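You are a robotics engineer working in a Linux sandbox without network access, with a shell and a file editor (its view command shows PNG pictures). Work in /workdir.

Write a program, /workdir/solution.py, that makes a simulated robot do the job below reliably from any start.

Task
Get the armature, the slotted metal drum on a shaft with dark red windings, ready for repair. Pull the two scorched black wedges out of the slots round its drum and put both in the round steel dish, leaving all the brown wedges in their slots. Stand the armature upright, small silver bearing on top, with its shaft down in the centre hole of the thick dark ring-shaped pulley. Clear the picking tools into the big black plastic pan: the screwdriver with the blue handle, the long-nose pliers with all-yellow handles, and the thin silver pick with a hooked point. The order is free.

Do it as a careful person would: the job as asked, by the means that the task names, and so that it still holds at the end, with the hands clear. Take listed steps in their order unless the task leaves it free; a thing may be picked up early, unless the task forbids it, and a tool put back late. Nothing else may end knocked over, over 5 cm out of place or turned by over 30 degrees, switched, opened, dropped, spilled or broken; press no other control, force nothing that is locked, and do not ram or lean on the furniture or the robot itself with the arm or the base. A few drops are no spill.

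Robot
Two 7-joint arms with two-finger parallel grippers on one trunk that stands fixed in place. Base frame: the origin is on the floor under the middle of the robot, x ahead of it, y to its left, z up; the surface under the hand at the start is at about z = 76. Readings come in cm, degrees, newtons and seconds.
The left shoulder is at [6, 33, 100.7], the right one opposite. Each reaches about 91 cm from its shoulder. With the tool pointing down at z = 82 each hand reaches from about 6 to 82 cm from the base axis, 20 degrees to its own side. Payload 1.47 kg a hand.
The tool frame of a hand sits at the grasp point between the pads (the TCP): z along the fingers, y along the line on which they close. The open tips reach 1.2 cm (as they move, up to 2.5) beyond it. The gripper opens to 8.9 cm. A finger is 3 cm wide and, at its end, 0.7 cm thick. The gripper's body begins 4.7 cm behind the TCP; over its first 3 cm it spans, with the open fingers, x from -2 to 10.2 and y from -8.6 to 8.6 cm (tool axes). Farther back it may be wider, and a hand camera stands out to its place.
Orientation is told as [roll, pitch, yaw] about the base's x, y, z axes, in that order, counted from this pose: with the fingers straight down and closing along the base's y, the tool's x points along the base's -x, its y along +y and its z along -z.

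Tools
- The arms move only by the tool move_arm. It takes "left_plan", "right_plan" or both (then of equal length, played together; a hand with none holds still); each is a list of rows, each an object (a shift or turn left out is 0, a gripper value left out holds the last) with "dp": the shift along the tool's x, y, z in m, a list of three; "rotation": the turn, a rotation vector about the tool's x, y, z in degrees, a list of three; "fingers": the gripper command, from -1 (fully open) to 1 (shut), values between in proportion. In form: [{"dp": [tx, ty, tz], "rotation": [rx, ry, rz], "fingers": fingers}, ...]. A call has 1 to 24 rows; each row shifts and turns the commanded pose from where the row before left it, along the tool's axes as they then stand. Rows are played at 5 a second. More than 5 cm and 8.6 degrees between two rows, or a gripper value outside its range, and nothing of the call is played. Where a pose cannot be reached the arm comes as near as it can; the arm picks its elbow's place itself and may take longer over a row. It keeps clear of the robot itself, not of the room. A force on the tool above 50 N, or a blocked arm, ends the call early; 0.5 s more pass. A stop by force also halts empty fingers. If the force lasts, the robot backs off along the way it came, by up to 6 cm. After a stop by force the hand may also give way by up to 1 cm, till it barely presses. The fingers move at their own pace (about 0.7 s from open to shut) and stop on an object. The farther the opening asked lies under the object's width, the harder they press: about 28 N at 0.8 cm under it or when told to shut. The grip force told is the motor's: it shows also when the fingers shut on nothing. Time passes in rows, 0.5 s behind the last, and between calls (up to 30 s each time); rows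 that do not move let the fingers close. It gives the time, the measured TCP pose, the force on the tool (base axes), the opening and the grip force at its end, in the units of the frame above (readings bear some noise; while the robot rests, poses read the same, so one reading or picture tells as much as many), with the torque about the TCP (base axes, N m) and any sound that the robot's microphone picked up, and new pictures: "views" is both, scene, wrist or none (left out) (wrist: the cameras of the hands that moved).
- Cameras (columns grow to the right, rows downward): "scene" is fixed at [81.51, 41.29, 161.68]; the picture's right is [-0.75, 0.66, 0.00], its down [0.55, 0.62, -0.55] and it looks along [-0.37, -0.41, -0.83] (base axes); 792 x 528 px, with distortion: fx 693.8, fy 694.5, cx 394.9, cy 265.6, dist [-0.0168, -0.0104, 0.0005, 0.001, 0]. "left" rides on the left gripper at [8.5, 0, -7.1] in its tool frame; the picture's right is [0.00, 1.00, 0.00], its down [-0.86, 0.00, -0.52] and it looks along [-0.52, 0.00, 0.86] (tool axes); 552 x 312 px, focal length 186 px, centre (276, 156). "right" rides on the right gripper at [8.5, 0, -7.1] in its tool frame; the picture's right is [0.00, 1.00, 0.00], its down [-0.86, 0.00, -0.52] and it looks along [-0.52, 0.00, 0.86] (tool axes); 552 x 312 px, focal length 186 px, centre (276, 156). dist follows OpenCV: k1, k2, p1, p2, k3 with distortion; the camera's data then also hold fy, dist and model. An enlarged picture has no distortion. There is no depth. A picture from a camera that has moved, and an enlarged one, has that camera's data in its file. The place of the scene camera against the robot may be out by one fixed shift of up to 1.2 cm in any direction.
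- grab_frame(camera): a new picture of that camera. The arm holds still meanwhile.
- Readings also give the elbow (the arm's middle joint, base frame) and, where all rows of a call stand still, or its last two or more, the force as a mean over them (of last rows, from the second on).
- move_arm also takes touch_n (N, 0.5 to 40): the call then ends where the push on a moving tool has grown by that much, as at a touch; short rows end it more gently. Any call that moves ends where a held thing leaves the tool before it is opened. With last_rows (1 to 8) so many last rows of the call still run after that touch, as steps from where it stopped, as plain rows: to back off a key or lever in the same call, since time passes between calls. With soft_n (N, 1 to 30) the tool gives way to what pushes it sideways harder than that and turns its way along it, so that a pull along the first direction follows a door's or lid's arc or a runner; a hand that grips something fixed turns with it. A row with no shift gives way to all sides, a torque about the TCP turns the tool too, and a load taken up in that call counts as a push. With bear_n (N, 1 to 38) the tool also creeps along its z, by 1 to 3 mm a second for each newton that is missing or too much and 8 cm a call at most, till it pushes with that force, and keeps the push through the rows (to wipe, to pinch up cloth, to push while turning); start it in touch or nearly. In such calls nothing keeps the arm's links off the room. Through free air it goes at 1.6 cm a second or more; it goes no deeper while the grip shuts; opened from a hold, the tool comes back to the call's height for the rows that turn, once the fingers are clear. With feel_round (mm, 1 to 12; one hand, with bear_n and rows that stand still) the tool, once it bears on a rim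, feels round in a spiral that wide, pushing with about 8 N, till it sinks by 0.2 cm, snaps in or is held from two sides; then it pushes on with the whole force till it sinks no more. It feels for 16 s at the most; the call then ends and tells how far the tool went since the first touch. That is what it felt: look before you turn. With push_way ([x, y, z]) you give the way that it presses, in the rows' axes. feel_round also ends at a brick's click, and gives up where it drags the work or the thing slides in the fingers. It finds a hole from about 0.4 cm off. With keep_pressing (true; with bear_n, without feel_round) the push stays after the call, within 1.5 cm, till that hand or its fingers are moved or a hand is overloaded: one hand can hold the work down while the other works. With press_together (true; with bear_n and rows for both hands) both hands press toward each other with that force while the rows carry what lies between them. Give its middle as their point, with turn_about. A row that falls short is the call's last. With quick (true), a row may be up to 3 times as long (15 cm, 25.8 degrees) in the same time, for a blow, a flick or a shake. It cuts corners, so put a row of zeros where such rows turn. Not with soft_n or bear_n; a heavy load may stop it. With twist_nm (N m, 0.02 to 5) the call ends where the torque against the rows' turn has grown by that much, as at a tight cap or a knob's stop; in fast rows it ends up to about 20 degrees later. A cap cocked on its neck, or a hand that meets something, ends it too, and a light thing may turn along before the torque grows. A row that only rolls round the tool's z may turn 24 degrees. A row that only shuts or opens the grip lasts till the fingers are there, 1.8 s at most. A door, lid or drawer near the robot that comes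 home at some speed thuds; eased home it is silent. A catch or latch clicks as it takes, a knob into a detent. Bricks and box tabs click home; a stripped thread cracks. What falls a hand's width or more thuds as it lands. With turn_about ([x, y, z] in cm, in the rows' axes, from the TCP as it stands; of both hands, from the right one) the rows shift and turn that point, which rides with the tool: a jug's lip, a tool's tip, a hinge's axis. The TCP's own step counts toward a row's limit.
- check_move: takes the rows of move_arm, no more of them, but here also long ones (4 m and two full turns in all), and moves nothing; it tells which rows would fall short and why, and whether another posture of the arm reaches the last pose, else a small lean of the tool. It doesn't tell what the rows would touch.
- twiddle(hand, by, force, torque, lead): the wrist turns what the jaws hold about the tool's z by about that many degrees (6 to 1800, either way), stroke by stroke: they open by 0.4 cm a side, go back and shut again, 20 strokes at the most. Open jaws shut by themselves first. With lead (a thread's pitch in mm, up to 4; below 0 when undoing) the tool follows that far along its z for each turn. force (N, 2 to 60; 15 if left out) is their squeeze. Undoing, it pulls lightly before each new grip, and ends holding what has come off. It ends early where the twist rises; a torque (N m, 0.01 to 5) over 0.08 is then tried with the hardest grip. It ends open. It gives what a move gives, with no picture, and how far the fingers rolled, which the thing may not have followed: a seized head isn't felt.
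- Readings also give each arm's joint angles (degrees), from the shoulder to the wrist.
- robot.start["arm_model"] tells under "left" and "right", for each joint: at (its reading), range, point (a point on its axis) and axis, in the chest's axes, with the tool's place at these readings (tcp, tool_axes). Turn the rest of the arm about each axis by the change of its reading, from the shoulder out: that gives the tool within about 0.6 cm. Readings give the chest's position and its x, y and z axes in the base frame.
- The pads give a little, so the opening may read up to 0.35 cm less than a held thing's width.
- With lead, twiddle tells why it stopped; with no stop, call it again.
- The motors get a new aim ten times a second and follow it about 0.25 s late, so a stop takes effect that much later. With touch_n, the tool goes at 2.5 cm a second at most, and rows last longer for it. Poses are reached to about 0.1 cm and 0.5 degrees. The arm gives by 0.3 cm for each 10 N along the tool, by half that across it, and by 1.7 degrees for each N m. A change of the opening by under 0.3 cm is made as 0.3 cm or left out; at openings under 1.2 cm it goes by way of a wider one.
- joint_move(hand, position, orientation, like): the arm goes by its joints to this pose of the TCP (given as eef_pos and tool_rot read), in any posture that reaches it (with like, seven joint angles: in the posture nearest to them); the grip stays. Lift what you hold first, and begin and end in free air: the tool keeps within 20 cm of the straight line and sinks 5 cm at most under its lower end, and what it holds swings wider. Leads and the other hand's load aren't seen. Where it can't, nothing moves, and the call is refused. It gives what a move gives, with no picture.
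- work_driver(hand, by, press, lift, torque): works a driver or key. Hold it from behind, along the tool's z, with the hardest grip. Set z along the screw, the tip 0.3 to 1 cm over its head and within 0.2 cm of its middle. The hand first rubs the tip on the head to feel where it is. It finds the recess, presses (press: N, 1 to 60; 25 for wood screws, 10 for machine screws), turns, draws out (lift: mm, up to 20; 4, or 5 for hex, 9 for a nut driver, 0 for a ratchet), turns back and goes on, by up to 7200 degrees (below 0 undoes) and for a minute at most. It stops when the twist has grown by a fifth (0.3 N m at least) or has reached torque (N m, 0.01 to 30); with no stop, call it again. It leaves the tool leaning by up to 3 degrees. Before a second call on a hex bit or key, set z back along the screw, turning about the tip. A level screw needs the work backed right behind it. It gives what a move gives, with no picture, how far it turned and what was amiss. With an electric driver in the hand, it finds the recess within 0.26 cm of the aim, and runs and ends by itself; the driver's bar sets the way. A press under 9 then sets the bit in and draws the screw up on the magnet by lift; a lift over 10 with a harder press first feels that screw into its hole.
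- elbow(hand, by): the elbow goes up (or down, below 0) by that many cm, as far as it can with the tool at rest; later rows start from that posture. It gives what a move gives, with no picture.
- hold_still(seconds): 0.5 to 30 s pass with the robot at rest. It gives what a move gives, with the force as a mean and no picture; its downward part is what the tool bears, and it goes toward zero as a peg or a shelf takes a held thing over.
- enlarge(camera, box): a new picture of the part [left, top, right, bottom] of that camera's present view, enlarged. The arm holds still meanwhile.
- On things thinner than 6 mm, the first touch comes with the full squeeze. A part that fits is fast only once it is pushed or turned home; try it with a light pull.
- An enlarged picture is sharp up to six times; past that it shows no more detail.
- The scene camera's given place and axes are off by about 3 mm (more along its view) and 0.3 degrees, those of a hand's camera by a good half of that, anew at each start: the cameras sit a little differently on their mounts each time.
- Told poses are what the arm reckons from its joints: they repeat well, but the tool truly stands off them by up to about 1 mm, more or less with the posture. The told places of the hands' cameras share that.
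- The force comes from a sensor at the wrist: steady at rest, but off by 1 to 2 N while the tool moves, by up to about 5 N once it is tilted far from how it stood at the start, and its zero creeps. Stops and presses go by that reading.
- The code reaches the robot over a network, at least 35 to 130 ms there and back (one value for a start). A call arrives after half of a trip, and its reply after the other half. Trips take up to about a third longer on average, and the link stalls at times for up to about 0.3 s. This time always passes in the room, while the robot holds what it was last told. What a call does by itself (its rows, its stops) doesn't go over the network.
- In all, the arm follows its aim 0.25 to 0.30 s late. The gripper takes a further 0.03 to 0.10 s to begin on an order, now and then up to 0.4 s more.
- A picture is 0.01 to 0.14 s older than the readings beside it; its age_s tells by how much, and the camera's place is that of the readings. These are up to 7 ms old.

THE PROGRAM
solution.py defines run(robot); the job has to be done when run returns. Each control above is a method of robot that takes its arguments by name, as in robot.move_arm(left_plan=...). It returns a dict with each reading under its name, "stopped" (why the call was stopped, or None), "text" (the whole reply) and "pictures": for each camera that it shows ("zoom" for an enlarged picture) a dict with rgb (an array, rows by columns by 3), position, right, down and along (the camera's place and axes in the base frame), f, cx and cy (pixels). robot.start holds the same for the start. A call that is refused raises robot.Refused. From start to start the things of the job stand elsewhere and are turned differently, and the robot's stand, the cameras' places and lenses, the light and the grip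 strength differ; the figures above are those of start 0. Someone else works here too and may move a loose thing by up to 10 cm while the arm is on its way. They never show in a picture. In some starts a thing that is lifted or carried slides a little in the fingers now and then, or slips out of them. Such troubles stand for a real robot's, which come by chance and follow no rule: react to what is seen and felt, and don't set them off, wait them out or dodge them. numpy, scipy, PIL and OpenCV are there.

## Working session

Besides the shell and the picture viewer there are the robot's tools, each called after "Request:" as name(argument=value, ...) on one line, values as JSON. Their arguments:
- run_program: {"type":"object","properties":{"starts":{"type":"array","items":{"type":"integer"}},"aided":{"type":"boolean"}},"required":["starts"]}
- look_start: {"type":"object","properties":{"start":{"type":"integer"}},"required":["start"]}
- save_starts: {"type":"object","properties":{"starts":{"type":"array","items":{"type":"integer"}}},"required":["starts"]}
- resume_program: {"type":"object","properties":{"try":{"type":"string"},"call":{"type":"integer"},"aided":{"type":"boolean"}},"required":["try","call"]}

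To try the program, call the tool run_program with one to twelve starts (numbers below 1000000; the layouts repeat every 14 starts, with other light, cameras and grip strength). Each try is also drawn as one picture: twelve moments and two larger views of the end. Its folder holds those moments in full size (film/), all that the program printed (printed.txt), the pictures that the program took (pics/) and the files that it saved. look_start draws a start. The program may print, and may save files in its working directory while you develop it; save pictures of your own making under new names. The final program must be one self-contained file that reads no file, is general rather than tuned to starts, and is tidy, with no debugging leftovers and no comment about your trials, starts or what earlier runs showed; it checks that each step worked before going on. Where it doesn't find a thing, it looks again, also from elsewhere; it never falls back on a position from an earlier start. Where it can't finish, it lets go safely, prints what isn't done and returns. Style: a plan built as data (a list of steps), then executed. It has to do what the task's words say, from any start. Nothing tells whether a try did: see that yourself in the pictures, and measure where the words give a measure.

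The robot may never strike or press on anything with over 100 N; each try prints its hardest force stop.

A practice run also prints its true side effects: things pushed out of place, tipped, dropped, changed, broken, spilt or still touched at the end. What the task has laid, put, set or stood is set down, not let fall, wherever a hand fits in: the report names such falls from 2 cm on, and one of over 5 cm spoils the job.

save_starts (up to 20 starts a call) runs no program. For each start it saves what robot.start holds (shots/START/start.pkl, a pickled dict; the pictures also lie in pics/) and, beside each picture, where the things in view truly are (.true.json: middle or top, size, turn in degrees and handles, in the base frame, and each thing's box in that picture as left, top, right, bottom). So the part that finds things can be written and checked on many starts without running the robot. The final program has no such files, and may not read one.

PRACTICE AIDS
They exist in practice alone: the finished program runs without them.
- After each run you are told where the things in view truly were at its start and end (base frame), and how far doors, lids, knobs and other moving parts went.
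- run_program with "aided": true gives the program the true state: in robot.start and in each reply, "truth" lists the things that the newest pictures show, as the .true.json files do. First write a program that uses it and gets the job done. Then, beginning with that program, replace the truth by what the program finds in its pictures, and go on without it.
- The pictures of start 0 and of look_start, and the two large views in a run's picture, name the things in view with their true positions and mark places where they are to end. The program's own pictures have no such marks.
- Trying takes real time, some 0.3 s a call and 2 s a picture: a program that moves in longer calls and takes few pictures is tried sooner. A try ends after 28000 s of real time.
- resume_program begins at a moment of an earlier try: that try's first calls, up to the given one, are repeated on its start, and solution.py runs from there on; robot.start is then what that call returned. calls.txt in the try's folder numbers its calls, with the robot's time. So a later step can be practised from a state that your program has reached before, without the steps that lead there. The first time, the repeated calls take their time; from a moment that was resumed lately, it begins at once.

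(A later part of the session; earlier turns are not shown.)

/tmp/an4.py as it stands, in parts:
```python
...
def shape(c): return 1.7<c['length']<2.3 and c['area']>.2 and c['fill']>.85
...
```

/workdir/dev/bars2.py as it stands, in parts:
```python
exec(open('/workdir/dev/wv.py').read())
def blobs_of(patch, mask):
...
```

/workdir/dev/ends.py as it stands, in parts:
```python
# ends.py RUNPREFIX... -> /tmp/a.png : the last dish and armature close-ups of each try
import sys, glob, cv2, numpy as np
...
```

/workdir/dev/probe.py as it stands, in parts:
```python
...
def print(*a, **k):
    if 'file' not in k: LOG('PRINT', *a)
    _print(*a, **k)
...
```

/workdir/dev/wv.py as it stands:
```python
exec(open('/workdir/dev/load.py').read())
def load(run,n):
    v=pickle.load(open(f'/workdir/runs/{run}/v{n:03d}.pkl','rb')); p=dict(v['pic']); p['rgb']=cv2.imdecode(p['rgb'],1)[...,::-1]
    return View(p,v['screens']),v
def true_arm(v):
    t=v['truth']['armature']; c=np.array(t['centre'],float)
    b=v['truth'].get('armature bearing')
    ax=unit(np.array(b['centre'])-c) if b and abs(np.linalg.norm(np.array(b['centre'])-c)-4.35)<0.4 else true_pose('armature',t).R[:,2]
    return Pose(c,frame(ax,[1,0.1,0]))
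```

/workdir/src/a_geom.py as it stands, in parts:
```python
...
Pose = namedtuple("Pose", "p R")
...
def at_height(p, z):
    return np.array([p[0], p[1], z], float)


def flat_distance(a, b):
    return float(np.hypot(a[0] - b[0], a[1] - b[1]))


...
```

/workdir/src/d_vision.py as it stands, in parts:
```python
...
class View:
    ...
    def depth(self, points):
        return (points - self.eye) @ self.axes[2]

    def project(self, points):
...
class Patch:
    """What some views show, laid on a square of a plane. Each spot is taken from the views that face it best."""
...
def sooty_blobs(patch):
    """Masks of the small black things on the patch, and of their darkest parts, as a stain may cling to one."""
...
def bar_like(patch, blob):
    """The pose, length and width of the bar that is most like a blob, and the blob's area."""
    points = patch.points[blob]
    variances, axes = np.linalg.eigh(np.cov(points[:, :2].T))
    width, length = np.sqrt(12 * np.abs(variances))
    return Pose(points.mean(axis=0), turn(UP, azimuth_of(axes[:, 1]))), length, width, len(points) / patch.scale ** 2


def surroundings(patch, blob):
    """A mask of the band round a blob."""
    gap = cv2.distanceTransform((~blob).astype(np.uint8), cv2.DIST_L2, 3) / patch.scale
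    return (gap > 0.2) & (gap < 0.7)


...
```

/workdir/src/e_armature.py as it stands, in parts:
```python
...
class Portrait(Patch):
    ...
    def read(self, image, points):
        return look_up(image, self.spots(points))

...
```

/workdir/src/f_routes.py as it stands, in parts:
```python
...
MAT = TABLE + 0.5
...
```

```bash
cd /workdir; cat dev/load.py; cat > /tmp/nf.py <<'EOF'
exec(open('/workdir/dev/wv.py').read())
import glob
cases=[('014_start30',50,(71.6,-2.4,77.4)),('020_start62',30,(63.1,-4,77.4)),('028_start122',40,(70.7,9.6,77.5)),('036_start125',31,(62.9,-11.6,77.5)),('036_start127',30,(54.4,-21.7,76.5)),('036_start128',43,(72.1,.6,78.8)),('054_start135',74,(53.7,-9.1,76.4)),('055_start137',73,(66.8,-4.3,77.0)),('055_start138',59,(62.2,.7,77.5)),('055_start139',46,(62.7,-4.4,77.4))]
rows=[]
for run,n0,w in cases:
    w=np.array(w); tiles=[]; eyes=[]
    for n in range(n0,n0+60):
        try: view,v=load(run,n)
        except Exception: break
        if not any(np.linalg.norm(np.array(x['centre'])-w)<.3 for x in v['wedges']): continue
        px=view.project(w); h,wd=view.rgb.shape[:2]; res=view.focal[0]/view.depth(w)
        if not(25<px[0]<wd-25 and 25<px[1]<h-25) or res<9 or view.clear[int(px[1]),int(px[0])]==0: continue
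        if any(np.linalg.norm(view.eye-e)<2 for e in eyes): continue
        eyes.append(view.eye)
        patch=Patch([view],Pose(w,np.eye(3)),3,24)
        pix=np.clip(view.project(patch.points)-.5,-9,9999).astype(np.float32)
        im=cv2.remap(view.rgb,pix,None,cv2.INTER_LINEAR).astype(np.uint8)[...,::-1].copy()
        s=cv2.cvtColor((patch.maps['sooty']*255).astype(np.uint8),cv2.COLOR_GRAY2BGR)
        cv2.putText(im,f'{run[-3:]} v{n} r{res:.0f}',(2,12),0,.4,(0,0,255))
        tiles+= [im,s]
        print(run,n,'slant',((view.eye-w)[:2]/(view.eye-w)[2]).round(2),[ (round(b[1],2),round(b[2],2),round(b[3],2)) for b in (bar_like(patch,x) for x in sooty_blobs(patch)) if flat_distance(b[0].p,w)<.9])
        if len(tiles)>=6: break
    while len(tiles)<6: tiles.append(np.zeros((145,145,3),np.uint8))
    rows.append(np.hstack(tiles))
cv2.imwrite('/tmp/a.png',np.hstack([np.vstack(rows[:5]),np.vstack(rows[5:])]))
EOF
python3 /tmp/nf.py
```

```text
import sys,pickle,time,json,glob,os
for f in ('a_geom','b_kin','c_rig','d_vision','e_armature','f_routes','g_eyes'):
    if os.path.exists(f'/workdir/src/{f}.py'): exec(compile(open(f'/workdir/src/{f}.py').read(),f,'exec'))
NAMES = dict(pliers='long nose pliers', pick='hook pick', pan='drain pan', dish='steel parts dish', pulley='pulley bore', wedge='scorched slot wedge')
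def true_pose(name,t):
    c=np.array(t.get('centre',t.get('top')),float); R=turn(UP,t['yaw'])
    if name in('armature','wedge'): R=R@turn([0,1,0],t['tilt'])
    if name=='pliers': c=c+R@[2.23,0.68,0.1]
    if name=='pick': c=c+R@[-0.35,-0.33,0]
    return Pose(c,R)
def start_truth(n):
    T={}
    for f in glob.glob(f'/workdir/shots/{n}/pics/*.true.json'):
        d=json.load(open(f)); d=d if isinstance(d,list) else d.get('things',d.get('truth'))
        for t in d: T.setdefault(t['name'],t)
    return T
def L(n): return pickle.load(open('/workdir/runs/'+n+'.pkl','rb'))
014_start30 52 slant [-0.11 -0.08] [(np.float64(1.58), np.float64(0.19), 0.27), (np.float64(1.64), np.float64(0.18), 0.24)]
014_start30 58 slant [0.   0.26] [(np.float64(2.03), np.float64(0.18), 0.3), (np.float64(2.03), np.float64(0.18), 0.3), (np.float64(2.05), np.float64(0.18), 0.28)]
014_start30 65 slant [-0.22  0.2 ] [(np.float64(1.78), np.float64(0.24), 0.43), (np.float64(1.71), np.float64(0.18), 0.28), (np.float64(1.79), np.float64(0.24), 0.43), (np.float64(1.93), np.float64(0.2), 0.3)]
020_start62 32 slant [-0.14 -0.1 ] [(np.float64(1.2), np.float64(0.73), 0.66), (np.float64(0.83), np.float64(0.73), 0.29), (np.float64(1.14), np.float64(0.73), 0.64), (np.float64(0.89), np.float64(0.73), 0.52)]
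020_start62 47 slant [-0.29  0.07] [(np.float64(1.08), np.float64(0.92), 0.75), (np.float64(0.88), np.float64(0.51), 0.38), (np.float64(1.07), np.float64(0.91), 0.75), (np.float64(0.94), np.float64(0.71), 0.6)]
028_start122 42 slant [-0.18  0.04] [(np.float64(0.71), np.float64(0.34), 0.23), (np.float64(0.72), np.float64(0.31), 0.21)]
028_start122 54 slant [-0.16 -0.08] [(np.float64(0.79), np.float64(0.38), 0.25)]
036_start125 33 slant [-0.14 -0.08] []
036_start127 32 slant [-0.17 -0.08] [(np.float64(3.0), np.float64(2.0), 0.97), (np.float64(2.06), np.float64(0.29), 0.56), (np.float64(1.99), np.float64(0.17), 0.27), (np.float64(1.99), np.float64(0.12), 0.22)]
036_start127 34 slant [0.42 0.14] [(np.float64(1.88), np.float64(0.3), 0.57), (np.float64(1.81), np.float64(0.28), 0.51), (np.float64(1.71), np.float64(0.15), 0.25), (np.float64(1.65), np.float64(0.13), 0.2)]
036_start128 47 slant [-0.14 -0.11] []
036_start128 52 slant [-0.    0.19] []
054_start135 79 slant [-0.11 -0.05] [(np.float64(2.03), np.float64(0.48), 0.88), (np.float64(1.9), np.float64(0.37), 0.7), (np.float64(1.98), np.float64(0.38), 0.76), (np.float64(1.96), np.float64(0.36), 0.7)]
054_start135 81 slant [0.28 0.37] [(np.float64(1.75), np.float64(0.46), 0.8), (np.float64(1.67), np.float64(0.38), 0.64), (np.float64(1.69), np.float64(0.38), 0.65), (np.float64(1.63), np.float64(0.36), 0.6)]
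054_start135 89 slant [-0.27 -0.34] [(np.float64(2.32), np.float64(0.56), 1.1), (np.float64(2.18), np.float64(0.41), 0.87), (np.float64(2.2), np.float64(0.44), 0.89), (np.float64(2.19), np.float64(0.4), 0.83)]
055_start137 78 slant [-0.15 -0.09] [(np.float64(1.4), np.float64(0.52), 0.73), (np.float64(1.05), np.float64(0.38), 0.4), (np.float64(1.4), np.float64(0.52), 0.73), (np.float64(1.4), np.float64(0.52), 0.73)]
055_start138 66 slant [-0.24 -0.15] [(np.float64(0.67), np.float64(0.39), 0.27), (np.float64(0.59), np.float64(0.35), 0.21), (np.float64(0.53), np.float64(0.3), 0.16)]
055_start139 51 slant [-0.14 -0.13] [(np.float64(1.12), np.float64(0.82), 0.68), (np.float64(0.84), np.float64(0.32), 0.21), (np.float64(1.08), np.float64(0.62), 0.53), (np.float64(0.85), np.float64(0.4), 0.32)]
```

View /tmp/a.png

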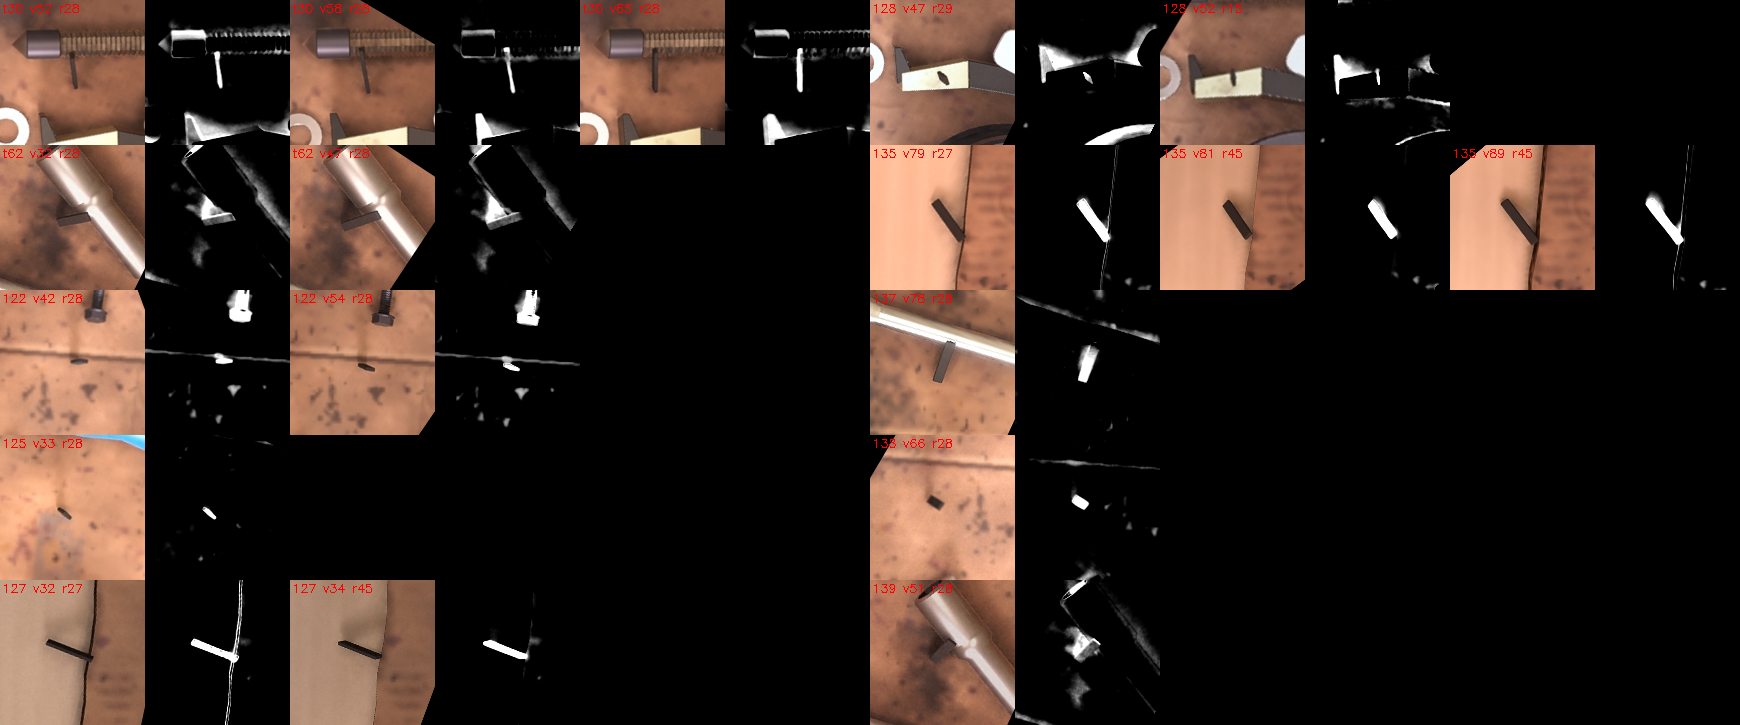

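```bash
cd /workdir; cat > /tmp/st.py <<'EOF'
exec(open('/workdir/dev/wv.py').read())
def blobs(patch, mask):
    _, labels, stats, _ = cv2.connectedComponentsWithStats(mask.astype(np.uint8))
    return [labels == k for k in np.flatnonzero(stats[1:, cv2.CC_STAT_AREA] > 0.07 * patch.scale ** 2) + 1]
items=[(f,c) for f,c,loose,foc in pickle.load(open('/workdir/runs/looseset.pkl','rb')) if foc>400]
for run,ns in [('055_start137',range(78,88)),('055_start138',range(64,69)),('055_start139',list(range(51,56))+list(range(75,80)))]:
    for n in ns:
        view,v=load(run,n); d=view.axes[2]; h,w=view.rgb.shape[:2]
        ray=view.axes.T@np.array([(w/2-view.centre[0])/view.focal[0],(h/2-view.centre[1])/view.focal[1],1]); c=view.eye+ray*(MAT-view.eye[2])/ray[2]
        items.append((f'/workdir/runs/{run}/v{n:03d}.pkl',c))
k=int(sys.argv[1]); rows=[]
for f,c in items[k::2]:
    view,v=load(f.split('/')[-2],int(f[-7:-4]))
    patch=Patch([view],Pose(at_height(c,MAT),np.eye(3)),11,24); light=patch.maps['light']
    expect=lambda w: view.eye+(np.array(w)-view.eye)*(76.5-view.eye[2])/(w[2]-view.eye[2])
    for blob in blobs(patch,patch.maps['sooty']>.5):
        if blob.sum()>2*576: continue
        around=surroundings(patch,blob)
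        if not patch.clear[around].all(): continue
        darkest,floor=np.percentile(light[blob],15),np.percentile(light[around],30)
        if darkest>floor-.3: continue
        core=blob&(light<(darkest+floor)/2)
        if core.sum()<12: continue
        pose,length,width,area=bar_like(patch,core)
        if length>2.6 or width>.8 or flat_distance(pose.p,c)>9: continue
        tw=[w for w in v['wedges'] if flat_distance(expect(w['centre']),pose.p)<.8]
        px=view.project(pose.p).astype(int); s=int(view.focal[0]/view.depth(pose.p)*1.5)
        im=cv2.resize(cv2.getRectSubPix(view.rgb.astype(np.uint8),(2*s,2*s),tuple(map(float,px))),(64,64))[...,::-1]
        rows.append(dict(f=f,p=pose.p,length=length,width=width,area=area,contrast=floor-darkest,true=[(w['centre'],w['tilt']) for w in tw],clutter=patch.maps['slender'][around].mean(),grey=patch.maps['grey'][around].mean(),im=im,red=patch.maps['red'][core].mean(),g=patch.maps['grey'][core].mean()))
pickle.dump(rows,open(f'/tmp/st{k}.pkl','wb')); print(len(items[k::2]),len(rows))
EOF
(time python3 /tmp/st.py 0) 2>&1 | tail -5 & python3 /tmp/st.py 1; wait
```

```text
324 745
324 822

real	0m38.907s
user	0m37.742s
sys	0m0.592s
```

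```bash
cd /workdir; cat > /tmp/st2.py <<'EOF'
import pickle,numpy as np,cv2
rows=sum([pickle.load(open(f'/tmp/st{k}.pkl','rb')) for k in (0,1)],[])
T=[r for r in rows if r['true']]
print('true',len(T))
for r in T:
    if abs(r['true'][0][1]-90)>10 or r['length']<1.7 or r['width']>.55: print(r['f'][14:],r['true'][0],'L%.2f W%.2f fill%.2f c%.2f cl%.2f g%.2f'%(r['length'],r['width'],r['area']/r['length']/r['width'],r['contrast'],r['clutter'],r['grey']))
print(np.percentile([r['contrast'] for r in T],[1,5,25,50]))
F=[r for r in rows if not r['true'] and r['contrast']>.6 and r['width']<.6 and r['area']>.8*r['length']*r['width'] and not(r['grey']>.6 and r['clutter']>.2)]
print('false',len(F))
F.sort(key=lambda r:-r['length']); F=F[::max(1,len(F)//150)][:160]
ims=[]
for r in F:
    im=cv2.resize(r['im'],(96,96)); cv2.putText(im,'%.1f %.2f'%(r['length'],r['width']),(1,10),0,.38,(0,255,255)); cv2.putText(im,'c%.1f k%.2f'%(r['contrast'],r['clutter']),(1,92),0,.38,(0,255,255)); ims.append(im)
while len(ims)%16: ims.append(0*ims[0])
cv2.imwrite('/tmp/a.png',np.vstack([np.hstack(ims[i:i+16]) for i in range(0,len(ims),16)]))
EOF
python3 /tmp/st2.py
```

```text
true 294
014_start21/v050.pkl ([78.6, 3.9, 83.7], 0) L0.82 W0.13 fill0.90 c1.12 cl0.88 g0.39
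014_start21/v104.pkl ([71.9, 3.0, 83.7], 0) L0.55 W0.17 fill0.87 c0.53 cl0.95 g0.64
014_start21/v112.pkl ([71.9, 3.0, 83.7], 0) L1.44 W0.30 fill0.75 c1.05 cl0.73 g0.63
014_start30/v057.pkl ([78.0, 6.4, 83.7], 0) L0.45 W0.22 fill0.87 c0.66 cl0.78 g0.51
014_start30/v065.pkl ([71.6, -2.4, 77.4], 45) L1.87 W0.22 fill0.88 c0.58 cl0.28 g0.08
014_start30/v081.pkl ([71.6, -2.4, 77.4], 45) L1.75 W0.22 fill0.90 c0.50 cl0.25 g0.07
014_start30/v085.pkl ([72.2, 6.5, 83.7], 0) L1.66 W0.30 fill0.64 c0.68 cl0.78 g0.41
014_start30/v107.pkl ([71.6, -2.4, 77.4], 45) L1.71 W0.18 fill0.76 c0.56 cl0.23 g0.07
014_start30/v113.pkl ([71.6, -2.4, 77.4], 45) L1.47 W0.15 fill0.89 c0.31 cl0.21 g0.03
014_start30/v121.pkl ([71.6, -2.4, 77.4], 45) L1.88 W0.22 fill0.88 c0.55 cl0.28 g0.07
014_start30/v124.pkl ([71.6, -2.4, 77.4], 45) L2.28 W0.15 fill0.96 c1.06 cl0.38 g0.10
014_start30/v128.pkl ([71.6, -2.4, 77.4], 45) L1.77 W0.20 fill0.62 c0.59 cl0.23 g0.07
014_start30/v135.pkl ([71.6, -2.4, 77.4], 45) L1.57 W0.16 fill0.86 c0.31 cl0.22 g0.03
014_start30/v145.pkl ([71.6, -2.4, 77.4], 45) L2.04 W0.23 fill0.29 c0.36 cl0.26 g0.03
014_start30/v165.pkl ([71.6, -2.4, 77.4], 45) L1.93 W0.22 fill0.87 c0.57 cl0.27 g0.08
014_start30/v168.pkl ([71.6, -2.4, 77.4], 45) L0.60 W0.40 fill1.01 c1.14 cl0.33 g0.06
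017_start62/v074.pkl ([69.5, -2.0, 76.6], 90) L1.16 W0.37 fill1.00 c0.40 cl0.55 g0.25
017_start62/v092.pkl ([69.5, -2.0, 76.6], 90) L1.44 W0.37 fill1.00 c0.49 cl0.56 g0.21
017_start62/v307.pkl ([69.5, -2.0, 76.6], 90) L1.65 W0.40 fill1.00 c0.55 cl0.51 g0.20
020_start62/v032.pkl ([63.1, -4.0, 77.4], 33) L0.94 W0.76 fill0.80 c0.56 cl0.55 g0.42
020_start62/v052.pkl ([63.1, -4.0, 77.4], 33) L0.94 W0.77 fill0.78 c0.57 cl0.56 g0.44
028_start121/v141.pkl ([55.6, -5.8, 76.7], 90) L1.69 W0.66 fill0.77 c0.77 cl0.14 g0.00
055_start139/v051.pkl ([62.7, -4.4, 77.4], 145) L1.04 W0.59 fill0.78 c0.68 cl0.48 g0.37
014_start21/v069.pkl ([76.7, 0.0, 83.7], 0) L0.44 W0.26 fill0.90 c0.83 cl0.89 g0.62
014_start21/v071.pkl ([76.7, 0.0, 83.7], 0) L0.38 W0.25 fill0.95 c0.89 cl0.84 g0.62
014_start21/v071.pkl ([78.6, 2.5, 83.7], 0) L0.42 W0.21 fill0.78 c0.49 cl0.96 g0.58
014_start21/v109.pkl ([71.9, 3.0, 83.7], 0) L0.55 W0.17 fill0.84 c0.37 cl0.95 g0.66
014_start30/v052.pkl ([71.6, -2.4, 77.4], 45) L1.71 W0.18 fill0.75 c0.58 cl0.23 g0.07
014_start30/v058.pkl ([71.6, -2.4, 77.4], 45) L2.12 W0.18 fill0.74 c0.41 cl0.24 g0.07
014_start30/v066.pkl ([71.6, -2.4, 77.4], 45) L1.85 W0.25 fill0.87 c0.56 cl0.28 g0.08
014_start30/v080.pkl ([71.6, -2.4, 77.4], 45) L1.72 W0.20 fill0.95 c0.47 cl0.25 g0.07
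014_start30/v094.pkl ([72.2, 6.5, 83.7], 0) L1.07 W0.26 fill0.87 c0.79 cl0.78 g0.61
014_start30/v120.pkl ([71.6, -2.4, 77.4], 45) L1.97 W0.22 fill0.81 c0.54 cl0.29 g0.08
014_start30/v122.pkl ([71.6, -2.4, 77.4], 45) L1.48 W0.15 fill0.89 c0.32 cl0.22 g0.02
014_start30/v147.pkl ([71.6, -2.4, 77.4], 45) L2.31 W0.15 fill0.98 c1.02 cl0.40 g0.11
014_start30/v164.pkl ([71.6, -2.4, 77.4], 45) L1.90 W0.21 fill0.89 c0.58 cl0.29 g0.08
014_start30/v166.pkl ([71.6, -2.4, 77.4], 45) L0.60 W0.40 fill1.01 c1.15 cl0.35 g0.06
017_start62/v066.pkl ([69.5, -2.0, 76.6], 90) L1.67 W0.40 fill1.00 c0.55 cl0.51 g0.20
017_start62/v290.pkl ([71.6, 7.5, 83.7], 0) L1.83 W0.44 fill0.81 c0.51 cl0.78 g0.38
020_start62/v079.pkl ([63.1, -4.0, 77.4], 33) L1.00 W0.75 fill0.81 c0.57 cl0.55 g0.42
020_start62/v118.pkl ([63.1, -4.0, 77.4], 33) L0.95 W0.76 fill0.82 c0.57 cl0.54 g0.43
020_start85/v043.pkl ([40.1, -35.8, 76.2], 90) L1.70 W0.19 fill0.95 c0.93 cl0.07 g0.01
028_start121/v081.pkl ([55.6, -5.8, 76.7], 90) L1.68 W0.65 fill0.78 c0.76 cl0.14 g0.00
028_start121/v107.pkl ([55.6, -5.8, 76.7], 90) L1.68 W0.65 fill0.77 c0.73 cl0.15 g0.00
028_start122/v042.pkl ([70.7, 9.6, 77.5], 0) L0.72 W0.35 fill0.92 c0.76 cl0.10 g0.00
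028_start122/v054.pkl ([70.7, 9.6, 77.5], 0) L0.76 W0.34 fill0.73 c1.06 cl0.10 g0.00
055_start137/v078.pkl ([66.8, -4.3, 77.0], 63) L1.43 W0.53 fill1.00 c0.49 cl0.33 g0.28
055_start138/v066.pkl ([62.2, 0.7, 77.5], 0) L0.63 W0.35 fill1.01 c1.20 cl0.03 g0.00
055_start139/v075.pkl ([62.7, -4.4, 77.4], 145) L1.00 W0.60 fill0.76 c0.68 cl0.47 g0.36
[0.35639123 0.52830774 0.72549284 0.79809904]
false 120
```

View /tmp/a.png

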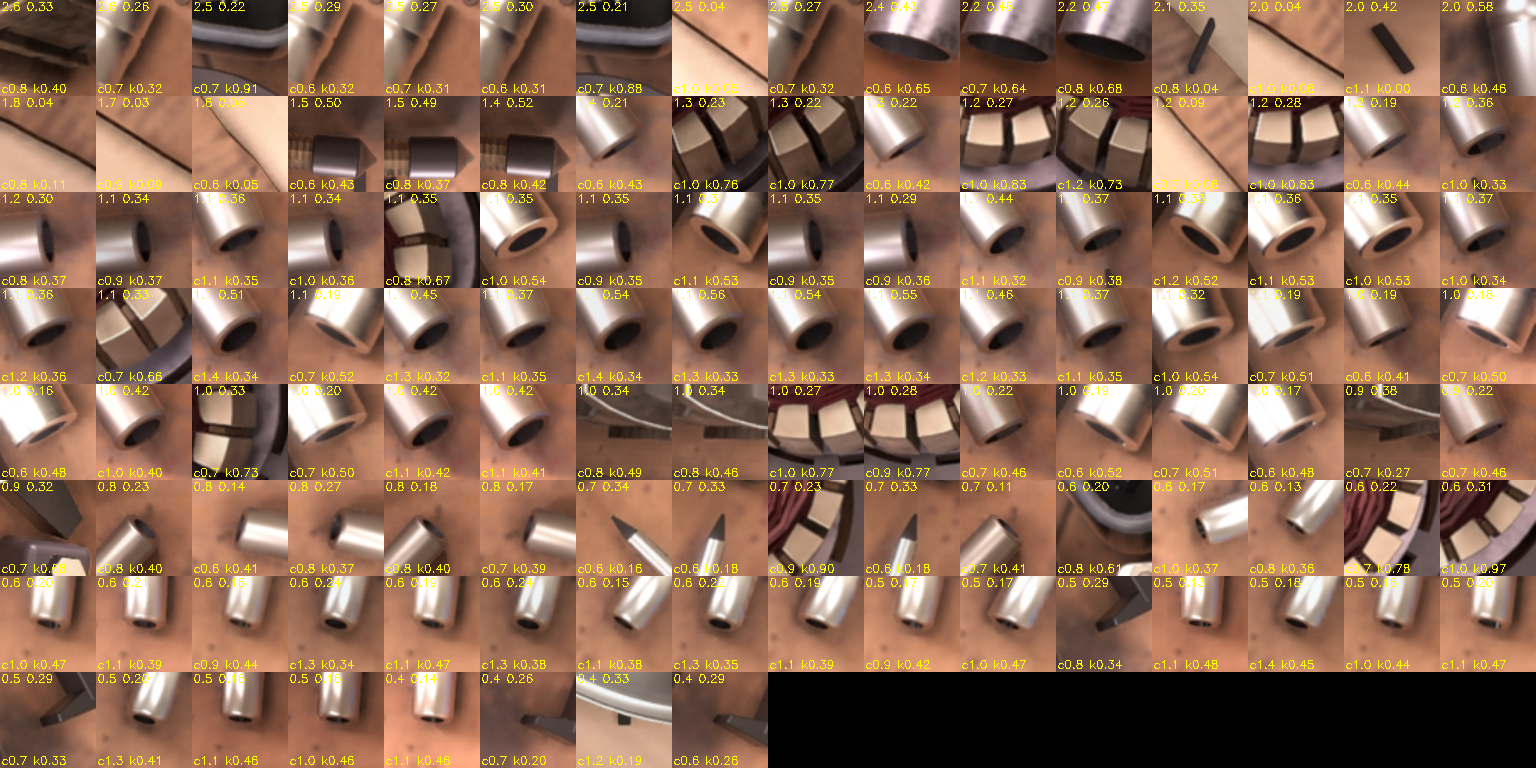

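```bash
cd /workdir; cp -r src dev/src_v5; cat > /tmp/st.py <<'EOF'
exec(open('/workdir/dev/wv.py').read())
def blobs(patch, mask):
    _, labels, stats, _ = cv2.connectedComponentsWithStats(mask.astype(np.uint8))
    return [labels == k for k in np.flatnonzero(stats[1:, cv2.CC_STAT_AREA] > 0.09 * patch.scale ** 2) + 1]
items=[(f,c) for f,c,loose,foc in pickle.load(open('/workdir/runs/looseset.pkl','rb')) if foc>400]
for run,ns in [('055_start137',range(78,88)),('055_start138',range(64,69)),('055_start139',list(range(51,56))+list(range(75,80))),('036_start125',range(33,38)),('036_start127',range(32,35)),('036_start128',range(47,52)),('054_start135',range(79,90))]:
    for n in ns:
        view,v=load(run,n); d=view.axes[2]; h,w=view.rgb.shape[:2]
        if view.focal[0]<400: continue
        ray=view.axes.T@np.array([(w/2-view.centre[0])/view.focal[0],(h/2-view.centre[1])/view.focal[1],1]); c=view.eye+ray*(MAT-view.eye[2])/ray[2]
        items.append((f'/workdir/runs/{run}/v{n:03d}.pkl',c))
k=int(sys.argv[1]); rows=[]
for f,c in items[k::2]:
    view,v=load(f.split('/')[-2],int(f[-7:-4]))
    patch=Patch([view],Pose(at_height(c,MAT),np.eye(3)),11,24); light=patch.maps['light']
    expect=lambda w: view.eye+(np.array(w)-view.eye)*(76.5-view.eye[2])/(w[2]-view.eye[2])
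    last=None
    for blob in sooty_blobs(patch):
        whole=last is None or not (blob&last).any()
        if whole: last=blob
        pose,length,width,area=bar_like(patch,blob)
        if length>2.3 or width>.6 or flat_distance(pose.p,c)>9 or area<.85*length*width: continue
        around=surroundings(patch,blob)
        if not patch.clear[around].all(): continue
        contrast=np.percentile(light[around],30)-np.median(light[blob])
        if contrast<.4: continue
        side=(patch.points[around]-pose.p)@pose.R[:,0]>0; sl=patch.maps['slender'][around]
        ends=sorted([sl[side].mean(),sl[~side].mean()])
        tw=[w for w in v['wedges'] if flat_distance(expect(w['centre']),pose.p)<.9]
        px=view.project(pose.p).astype(int); s=int(view.focal[0]/view.depth(pose.p)*1.5)
        im=cv2.resize(cv2.getRectSubPix(view.rgb.astype(np.uint8),(2*s,2*s),tuple(map(float,px))),(64,64))[...,::-1]
        rows.append(dict(f=f,p=pose.p,whole=whole,length=length,width=width,area=area,contrast=contrast,true=[(w['centre'],w['tilt']) for w in tw],clutter=sl.mean(),ends=ends,grey=patch.maps['grey'][around].mean(),im=im))
pickle.dump(rows,open(f'/tmp/st{k}.pkl','wb')); print(len(items[k::2]),len(rows))
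EOF
python3 /tmp/st.py 0 & python3 /tmp/st.py 1; wait
cat > /tmp/st2.py <<'EOF'
import pickle,numpy as np,cv2
rows=sum([pickle.load(open(f'/tmp/st{k}.pkl','rb')) for k in (0,1)],[])
for r in rows:
    if r['true'] and r['true'][0][0][2]<80 and abs(r['true'][0][1]-90)>10 and r['length']<1.7 and '014_start30' not in r['f']: print(r['f'][14:],r['true'][0],r['whole'],'L%.2f W%.2f c%.2f ends %.2f %.2f g%.2f'%(r['length'],r['width'],r['contrast'],*r['ends'],r['grey']))
F=[r for r in rows if not r['true'] and r['length']<1.7 and r['ends'][0]<.22 and r['width']>.13 and not(r['grey']>.6 and r['clutter']>.2)]
print('false',len(F))
F.sort(key=lambda r:-r['length']); F=F[::max(1,len(F)//120)][:160]
ims=[]
for r in F:
    im=cv2.resize(r['im'],(96,96)); cv2.putText(im,'%.1f %.2f %s'%(r['length'],r['width'],'W'*r['whole']),(1,10),0,.38,(0,255,255)); cv2.putText(im,'c%.2f %.2f %.2f'%(r['contrast'],*r['ends']),(1,92),0,.34,(0,255,255)); ims.append(im)
while len(ims)%16: ims.append(0*ims[0])
cv2.imwrite('/tmp/a.png',np.vstack([np.hstack(ims[i:i+16]) for i in range(0,len(ims),16)]))
EOF
python3 /tmp/st2.py
```

```text
336 975
336 1024
020_start62/v073.pkl ([63.1, -4.0, 77.4], 33) False L0.94 W0.45 c0.49 ends 0.45 0.61 g0.38
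055_start139/v051.pkl ([62.7, -4.4, 77.4], 145) False L0.88 W0.42 c0.53 ends 0.28 0.80 g0.34
036_start125/v033.pkl ([62.9, -11.6, 77.5], 0) True L0.66 W0.19 c0.70 ends 0.07 0.20 g0.05
036_start125/v033.pkl ([62.9, -11.6, 77.5], 0) False L0.58 W0.17 c0.73 ends 0.06 0.21 g0.05
020_start62/v059.pkl ([63.1, -4.0, 77.4], 33) False L0.85 W0.52 c0.46 ends 0.44 0.60 g0.41
028_start122/v042.pkl ([70.7, 9.6, 77.5], 0) True L0.74 W0.35 c0.58 ends 0.10 0.10 g0.00
028_start122/v042.pkl ([70.7, 9.6, 77.5], 0) False L0.60 W0.25 c0.67 ends 0.11 0.11 g0.00
028_start122/v042.pkl ([70.7, 9.6, 77.5], 0) False L0.71 W0.34 c0.60 ends 0.10 0.10 g0.00
028_start122/v054.pkl ([70.7, 9.6, 77.5], 0) False L0.59 W0.16 c0.87 ends 0.13 0.19 g0.00
028_start122/v054.pkl ([70.7, 9.6, 77.5], 0) False L0.63 W0.17 c0.93 ends 0.13 0.17 g0.00
055_start138/v066.pkl ([62.2, 0.7, 77.5], 0) True L0.71 W0.40 c0.95 ends 0.01 0.05 g0.00
055_start138/v066.pkl ([62.2, 0.7, 77.5], 0) False L0.60 W0.36 c1.09 ends 0.00 0.06 g0.00
055_start138/v066.pkl ([62.2, 0.7, 77.5], 0) False L0.55 W0.31 c1.16 ends 0.00 0.07 g0.00
055_start138/v066.pkl ([62.2, 0.7, 77.5], 0) False L0.50 W0.30 c1.17 ends 0.00 0.08 g0.00
055_start139/v075.pkl ([62.7, -4.4, 77.4], 145) False L0.88 W0.42 c0.52 ends 0.30 0.76 g0.33
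036_start125/v034.pkl ([62.9, -11.6, 77.5], 0) True L0.66 W0.18 c0.71 ends 0.07 0.19 g0.05
036_start125/v034.pkl ([62.9, -11.6, 77.5], 0) False L0.61 W0.15 c0.72 ends 0.07 0.20 g0.05
036_start127/v034.pkl ([54.4, -21.7, 76.5], 73) False L1.67 W0.12 c1.44 ends 0.08 0.15 g0.10
054_start135/v081.pkl ([53.7, -9.1, 76.4], 74) False L1.66 W0.38 c0.93 ends 0.05 0.06 g0.00
054_start135/v081.pkl ([53.7, -9.1, 76.4], 74) False L1.67 W0.38 c0.93 ends 0.05 0.06 g0.00
054_start135/v081.pkl ([53.7, -9.1, 76.4], 74) False L1.63 W0.36 c0.93 ends 0.05 0.07 g0.00
false 134
```

View /tmp/a.png

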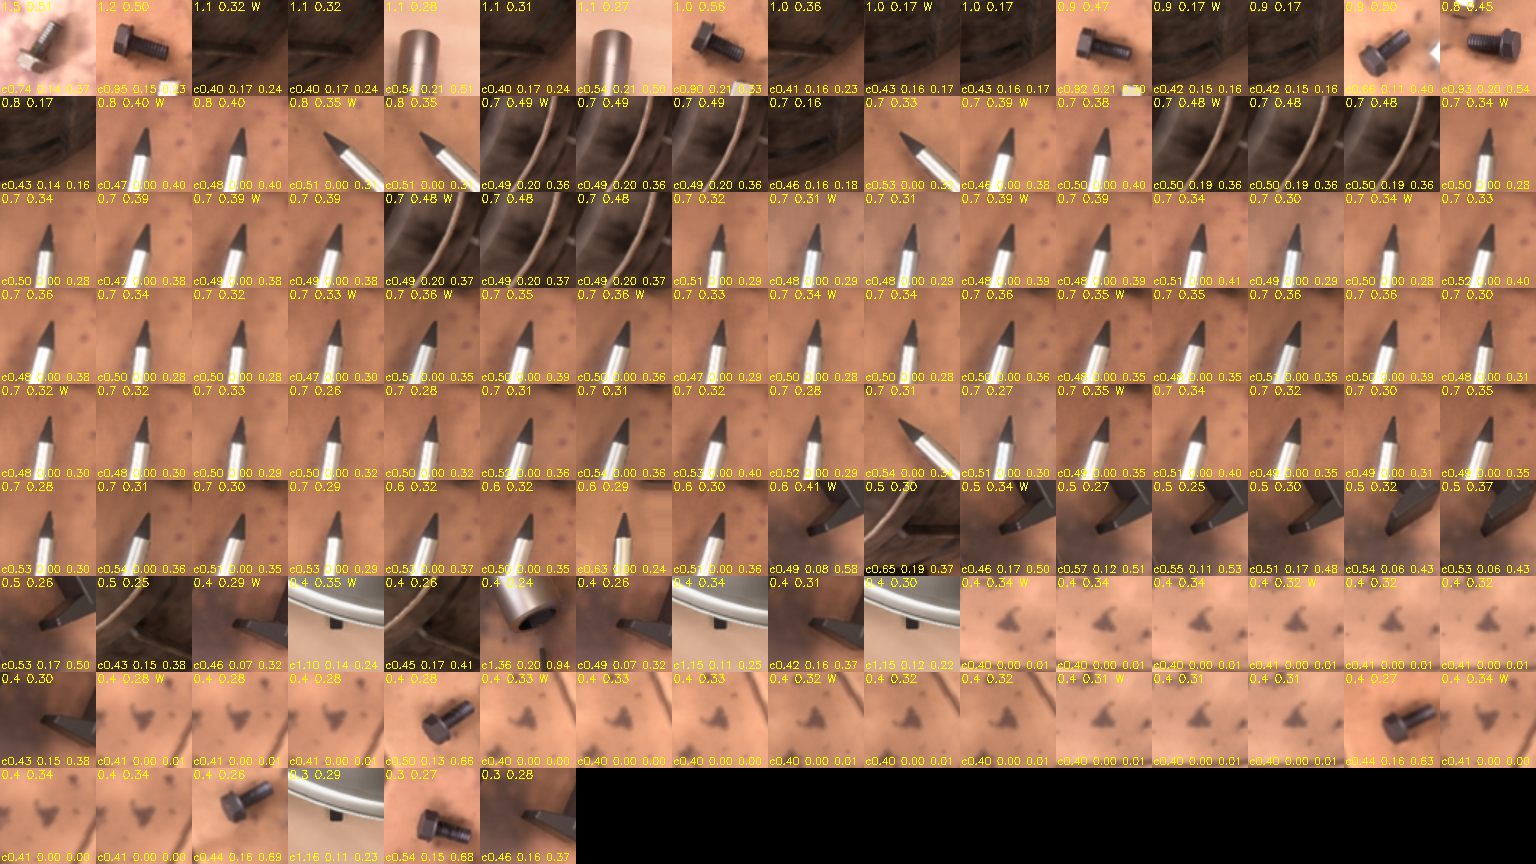

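```bash
cd /workdir; sed -i 's/if contrast<.4: continue/if contrast<.2 or length<1: continue/' /tmp/st.py; cp /tmp/st0.pkl /tmp/sta0.pkl; cp /tmp/st1.pkl /tmp/sta1.pkl; python3 /tmp/st.py 0 & python3 /tmp/st.py 1; wait
cat > /tmp/st2.py <<'EOF'
import pickle,numpy as np,cv2
rows=sum([pickle.load(open(f'/tmp/st{k}.pkl','rb')) for k in (0,1)],[])
for r in rows:
    if r['true'] and r['true'][0][0][2]<80 and r['whole'] and (r['length']<1.7 or r['contrast']<.4): print(r['f'][14:],r['true'][0],r['whole'],'L%.2f W%.2f fill%.2f c%.2f ends %.2f %.2f g%.2f'%(r['length'],r['width'],r['area']/r['length']/r['width'],r['contrast'],*r['ends'],r['grey']))
F=[r for r in rows if not r['true'] and r['whole'] and r['length']>1.1 and r['ends'][0]<.25 and r['width']>.13 and not(r['grey']>.6 and r['clutter']>.2)]
print('false',len(F))
F.sort(key=lambda r:-r['contrast']); F=F[::max(1,len(F)//120)][:160]
ims=[]
for r in F:
    im=cv2.resize(r['im'],(96,96)); cv2.putText(im,'%.1f %.2f %s'%(r['length'],r['width'],'W'*r['whole']),(1,10),0,.38,(0,255,255)); cv2.putText(im,'c%.2f %.2f %.2f'%(r['contrast'],*r['ends']),(1,92),0,.34,(0,255,255)); ims.append(im)
while len(ims)%12: ims.append(0*ims[0])
cv2.imwrite('/tmp/a.png',np.vstack([np.hstack(ims[i:i+12]) for i in range(0,len(ims),12)]))
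EOF
python3 /tmp/st2.py
```

```text
336 914
336 932
014_start30/v081.pkl ([71.6, -2.4, 77.4], 45) True L1.74 W0.23 fill0.92 c0.34 ends 0.04 0.48 g0.07
014_start30/v107.pkl ([71.6, -2.4, 77.4], 45) True L1.60 W0.19 fill0.94 c0.32 ends 0.04 0.42 g0.07
014_start30/v113.pkl ([71.6, -2.4, 77.4], 45) True L1.47 W0.15 fill0.89 c0.25 ends 0.03 0.36 g0.03
014_start30/v121.pkl ([71.6, -2.4, 77.4], 45) True L1.79 W0.24 fill1.01 c0.40 ends 0.02 0.53 g0.07
014_start30/v128.pkl ([71.6, -2.4, 77.4], 45) True L1.61 W0.20 fill0.91 c0.33 ends 0.03 0.42 g0.07
014_start30/v135.pkl ([71.6, -2.4, 77.4], 45) True L1.57 W0.16 fill0.87 c0.26 ends 0.03 0.38 g0.03
017_start62/v074.pkl ([69.5, -2.0, 76.6], 90) True L1.16 W0.37 fill1.00 c0.38 ends 0.53 0.57 g0.25
017_start62/v092.pkl ([69.5, -2.0, 76.6], 90) True L1.44 W0.37 fill1.00 c0.47 ends 0.54 0.57 g0.21
017_start62/v307.pkl ([69.5, -2.0, 76.6], 90) True L1.65 W0.40 fill1.00 c0.53 ends 0.50 0.52 g0.20
014_start30/v052.pkl ([71.6, -2.4, 77.4], 45) True L1.61 W0.19 fill0.91 c0.34 ends 0.04 0.43 g0.07
014_start30/v066.pkl ([71.6, -2.4, 77.4], 45) True L1.80 W0.26 fill0.98 c0.39 ends 0.02 0.54 g0.08
014_start30/v080.pkl ([71.6, -2.4, 77.4], 45) True L1.72 W0.20 fill0.96 c0.34 ends 0.03 0.47 g0.07
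014_start30/v120.pkl ([71.6, -2.4, 77.4], 45) True L1.85 W0.24 fill0.96 c0.40 ends 0.02 0.55 g0.08
014_start30/v122.pkl ([71.6, -2.4, 77.4], 45) True L1.45 W0.16 fill0.94 c0.22 ends 0.09 0.33 g0.02
014_start30/v164.pkl ([71.6, -2.4, 77.4], 45) True L1.80 W0.24 fill1.00 c0.39 ends 0.03 0.54 g0.08
017_start62/v066.pkl ([69.5, -2.0, 76.6], 90) True L1.67 W0.40 fill1.00 c0.53 ends 0.51 0.52 g0.20
020_start62/v059.pkl ([59.5, 0.9, 76.7], 90) True L1.96 W0.17 fill0.97 c0.36 ends 0.22 0.23 g0.00
020_start85/v043.pkl ([40.1, -35.8, 76.2], 90) True L1.67 W0.27 fill1.00 c0.71 ends 0.05 0.09 g0.01
055_start137/v078.pkl ([66.8, -4.3, 77.0], 63) True L1.43 W0.53 fill1.00 c0.39 ends 0.05 0.61 g0.28
false 6
```

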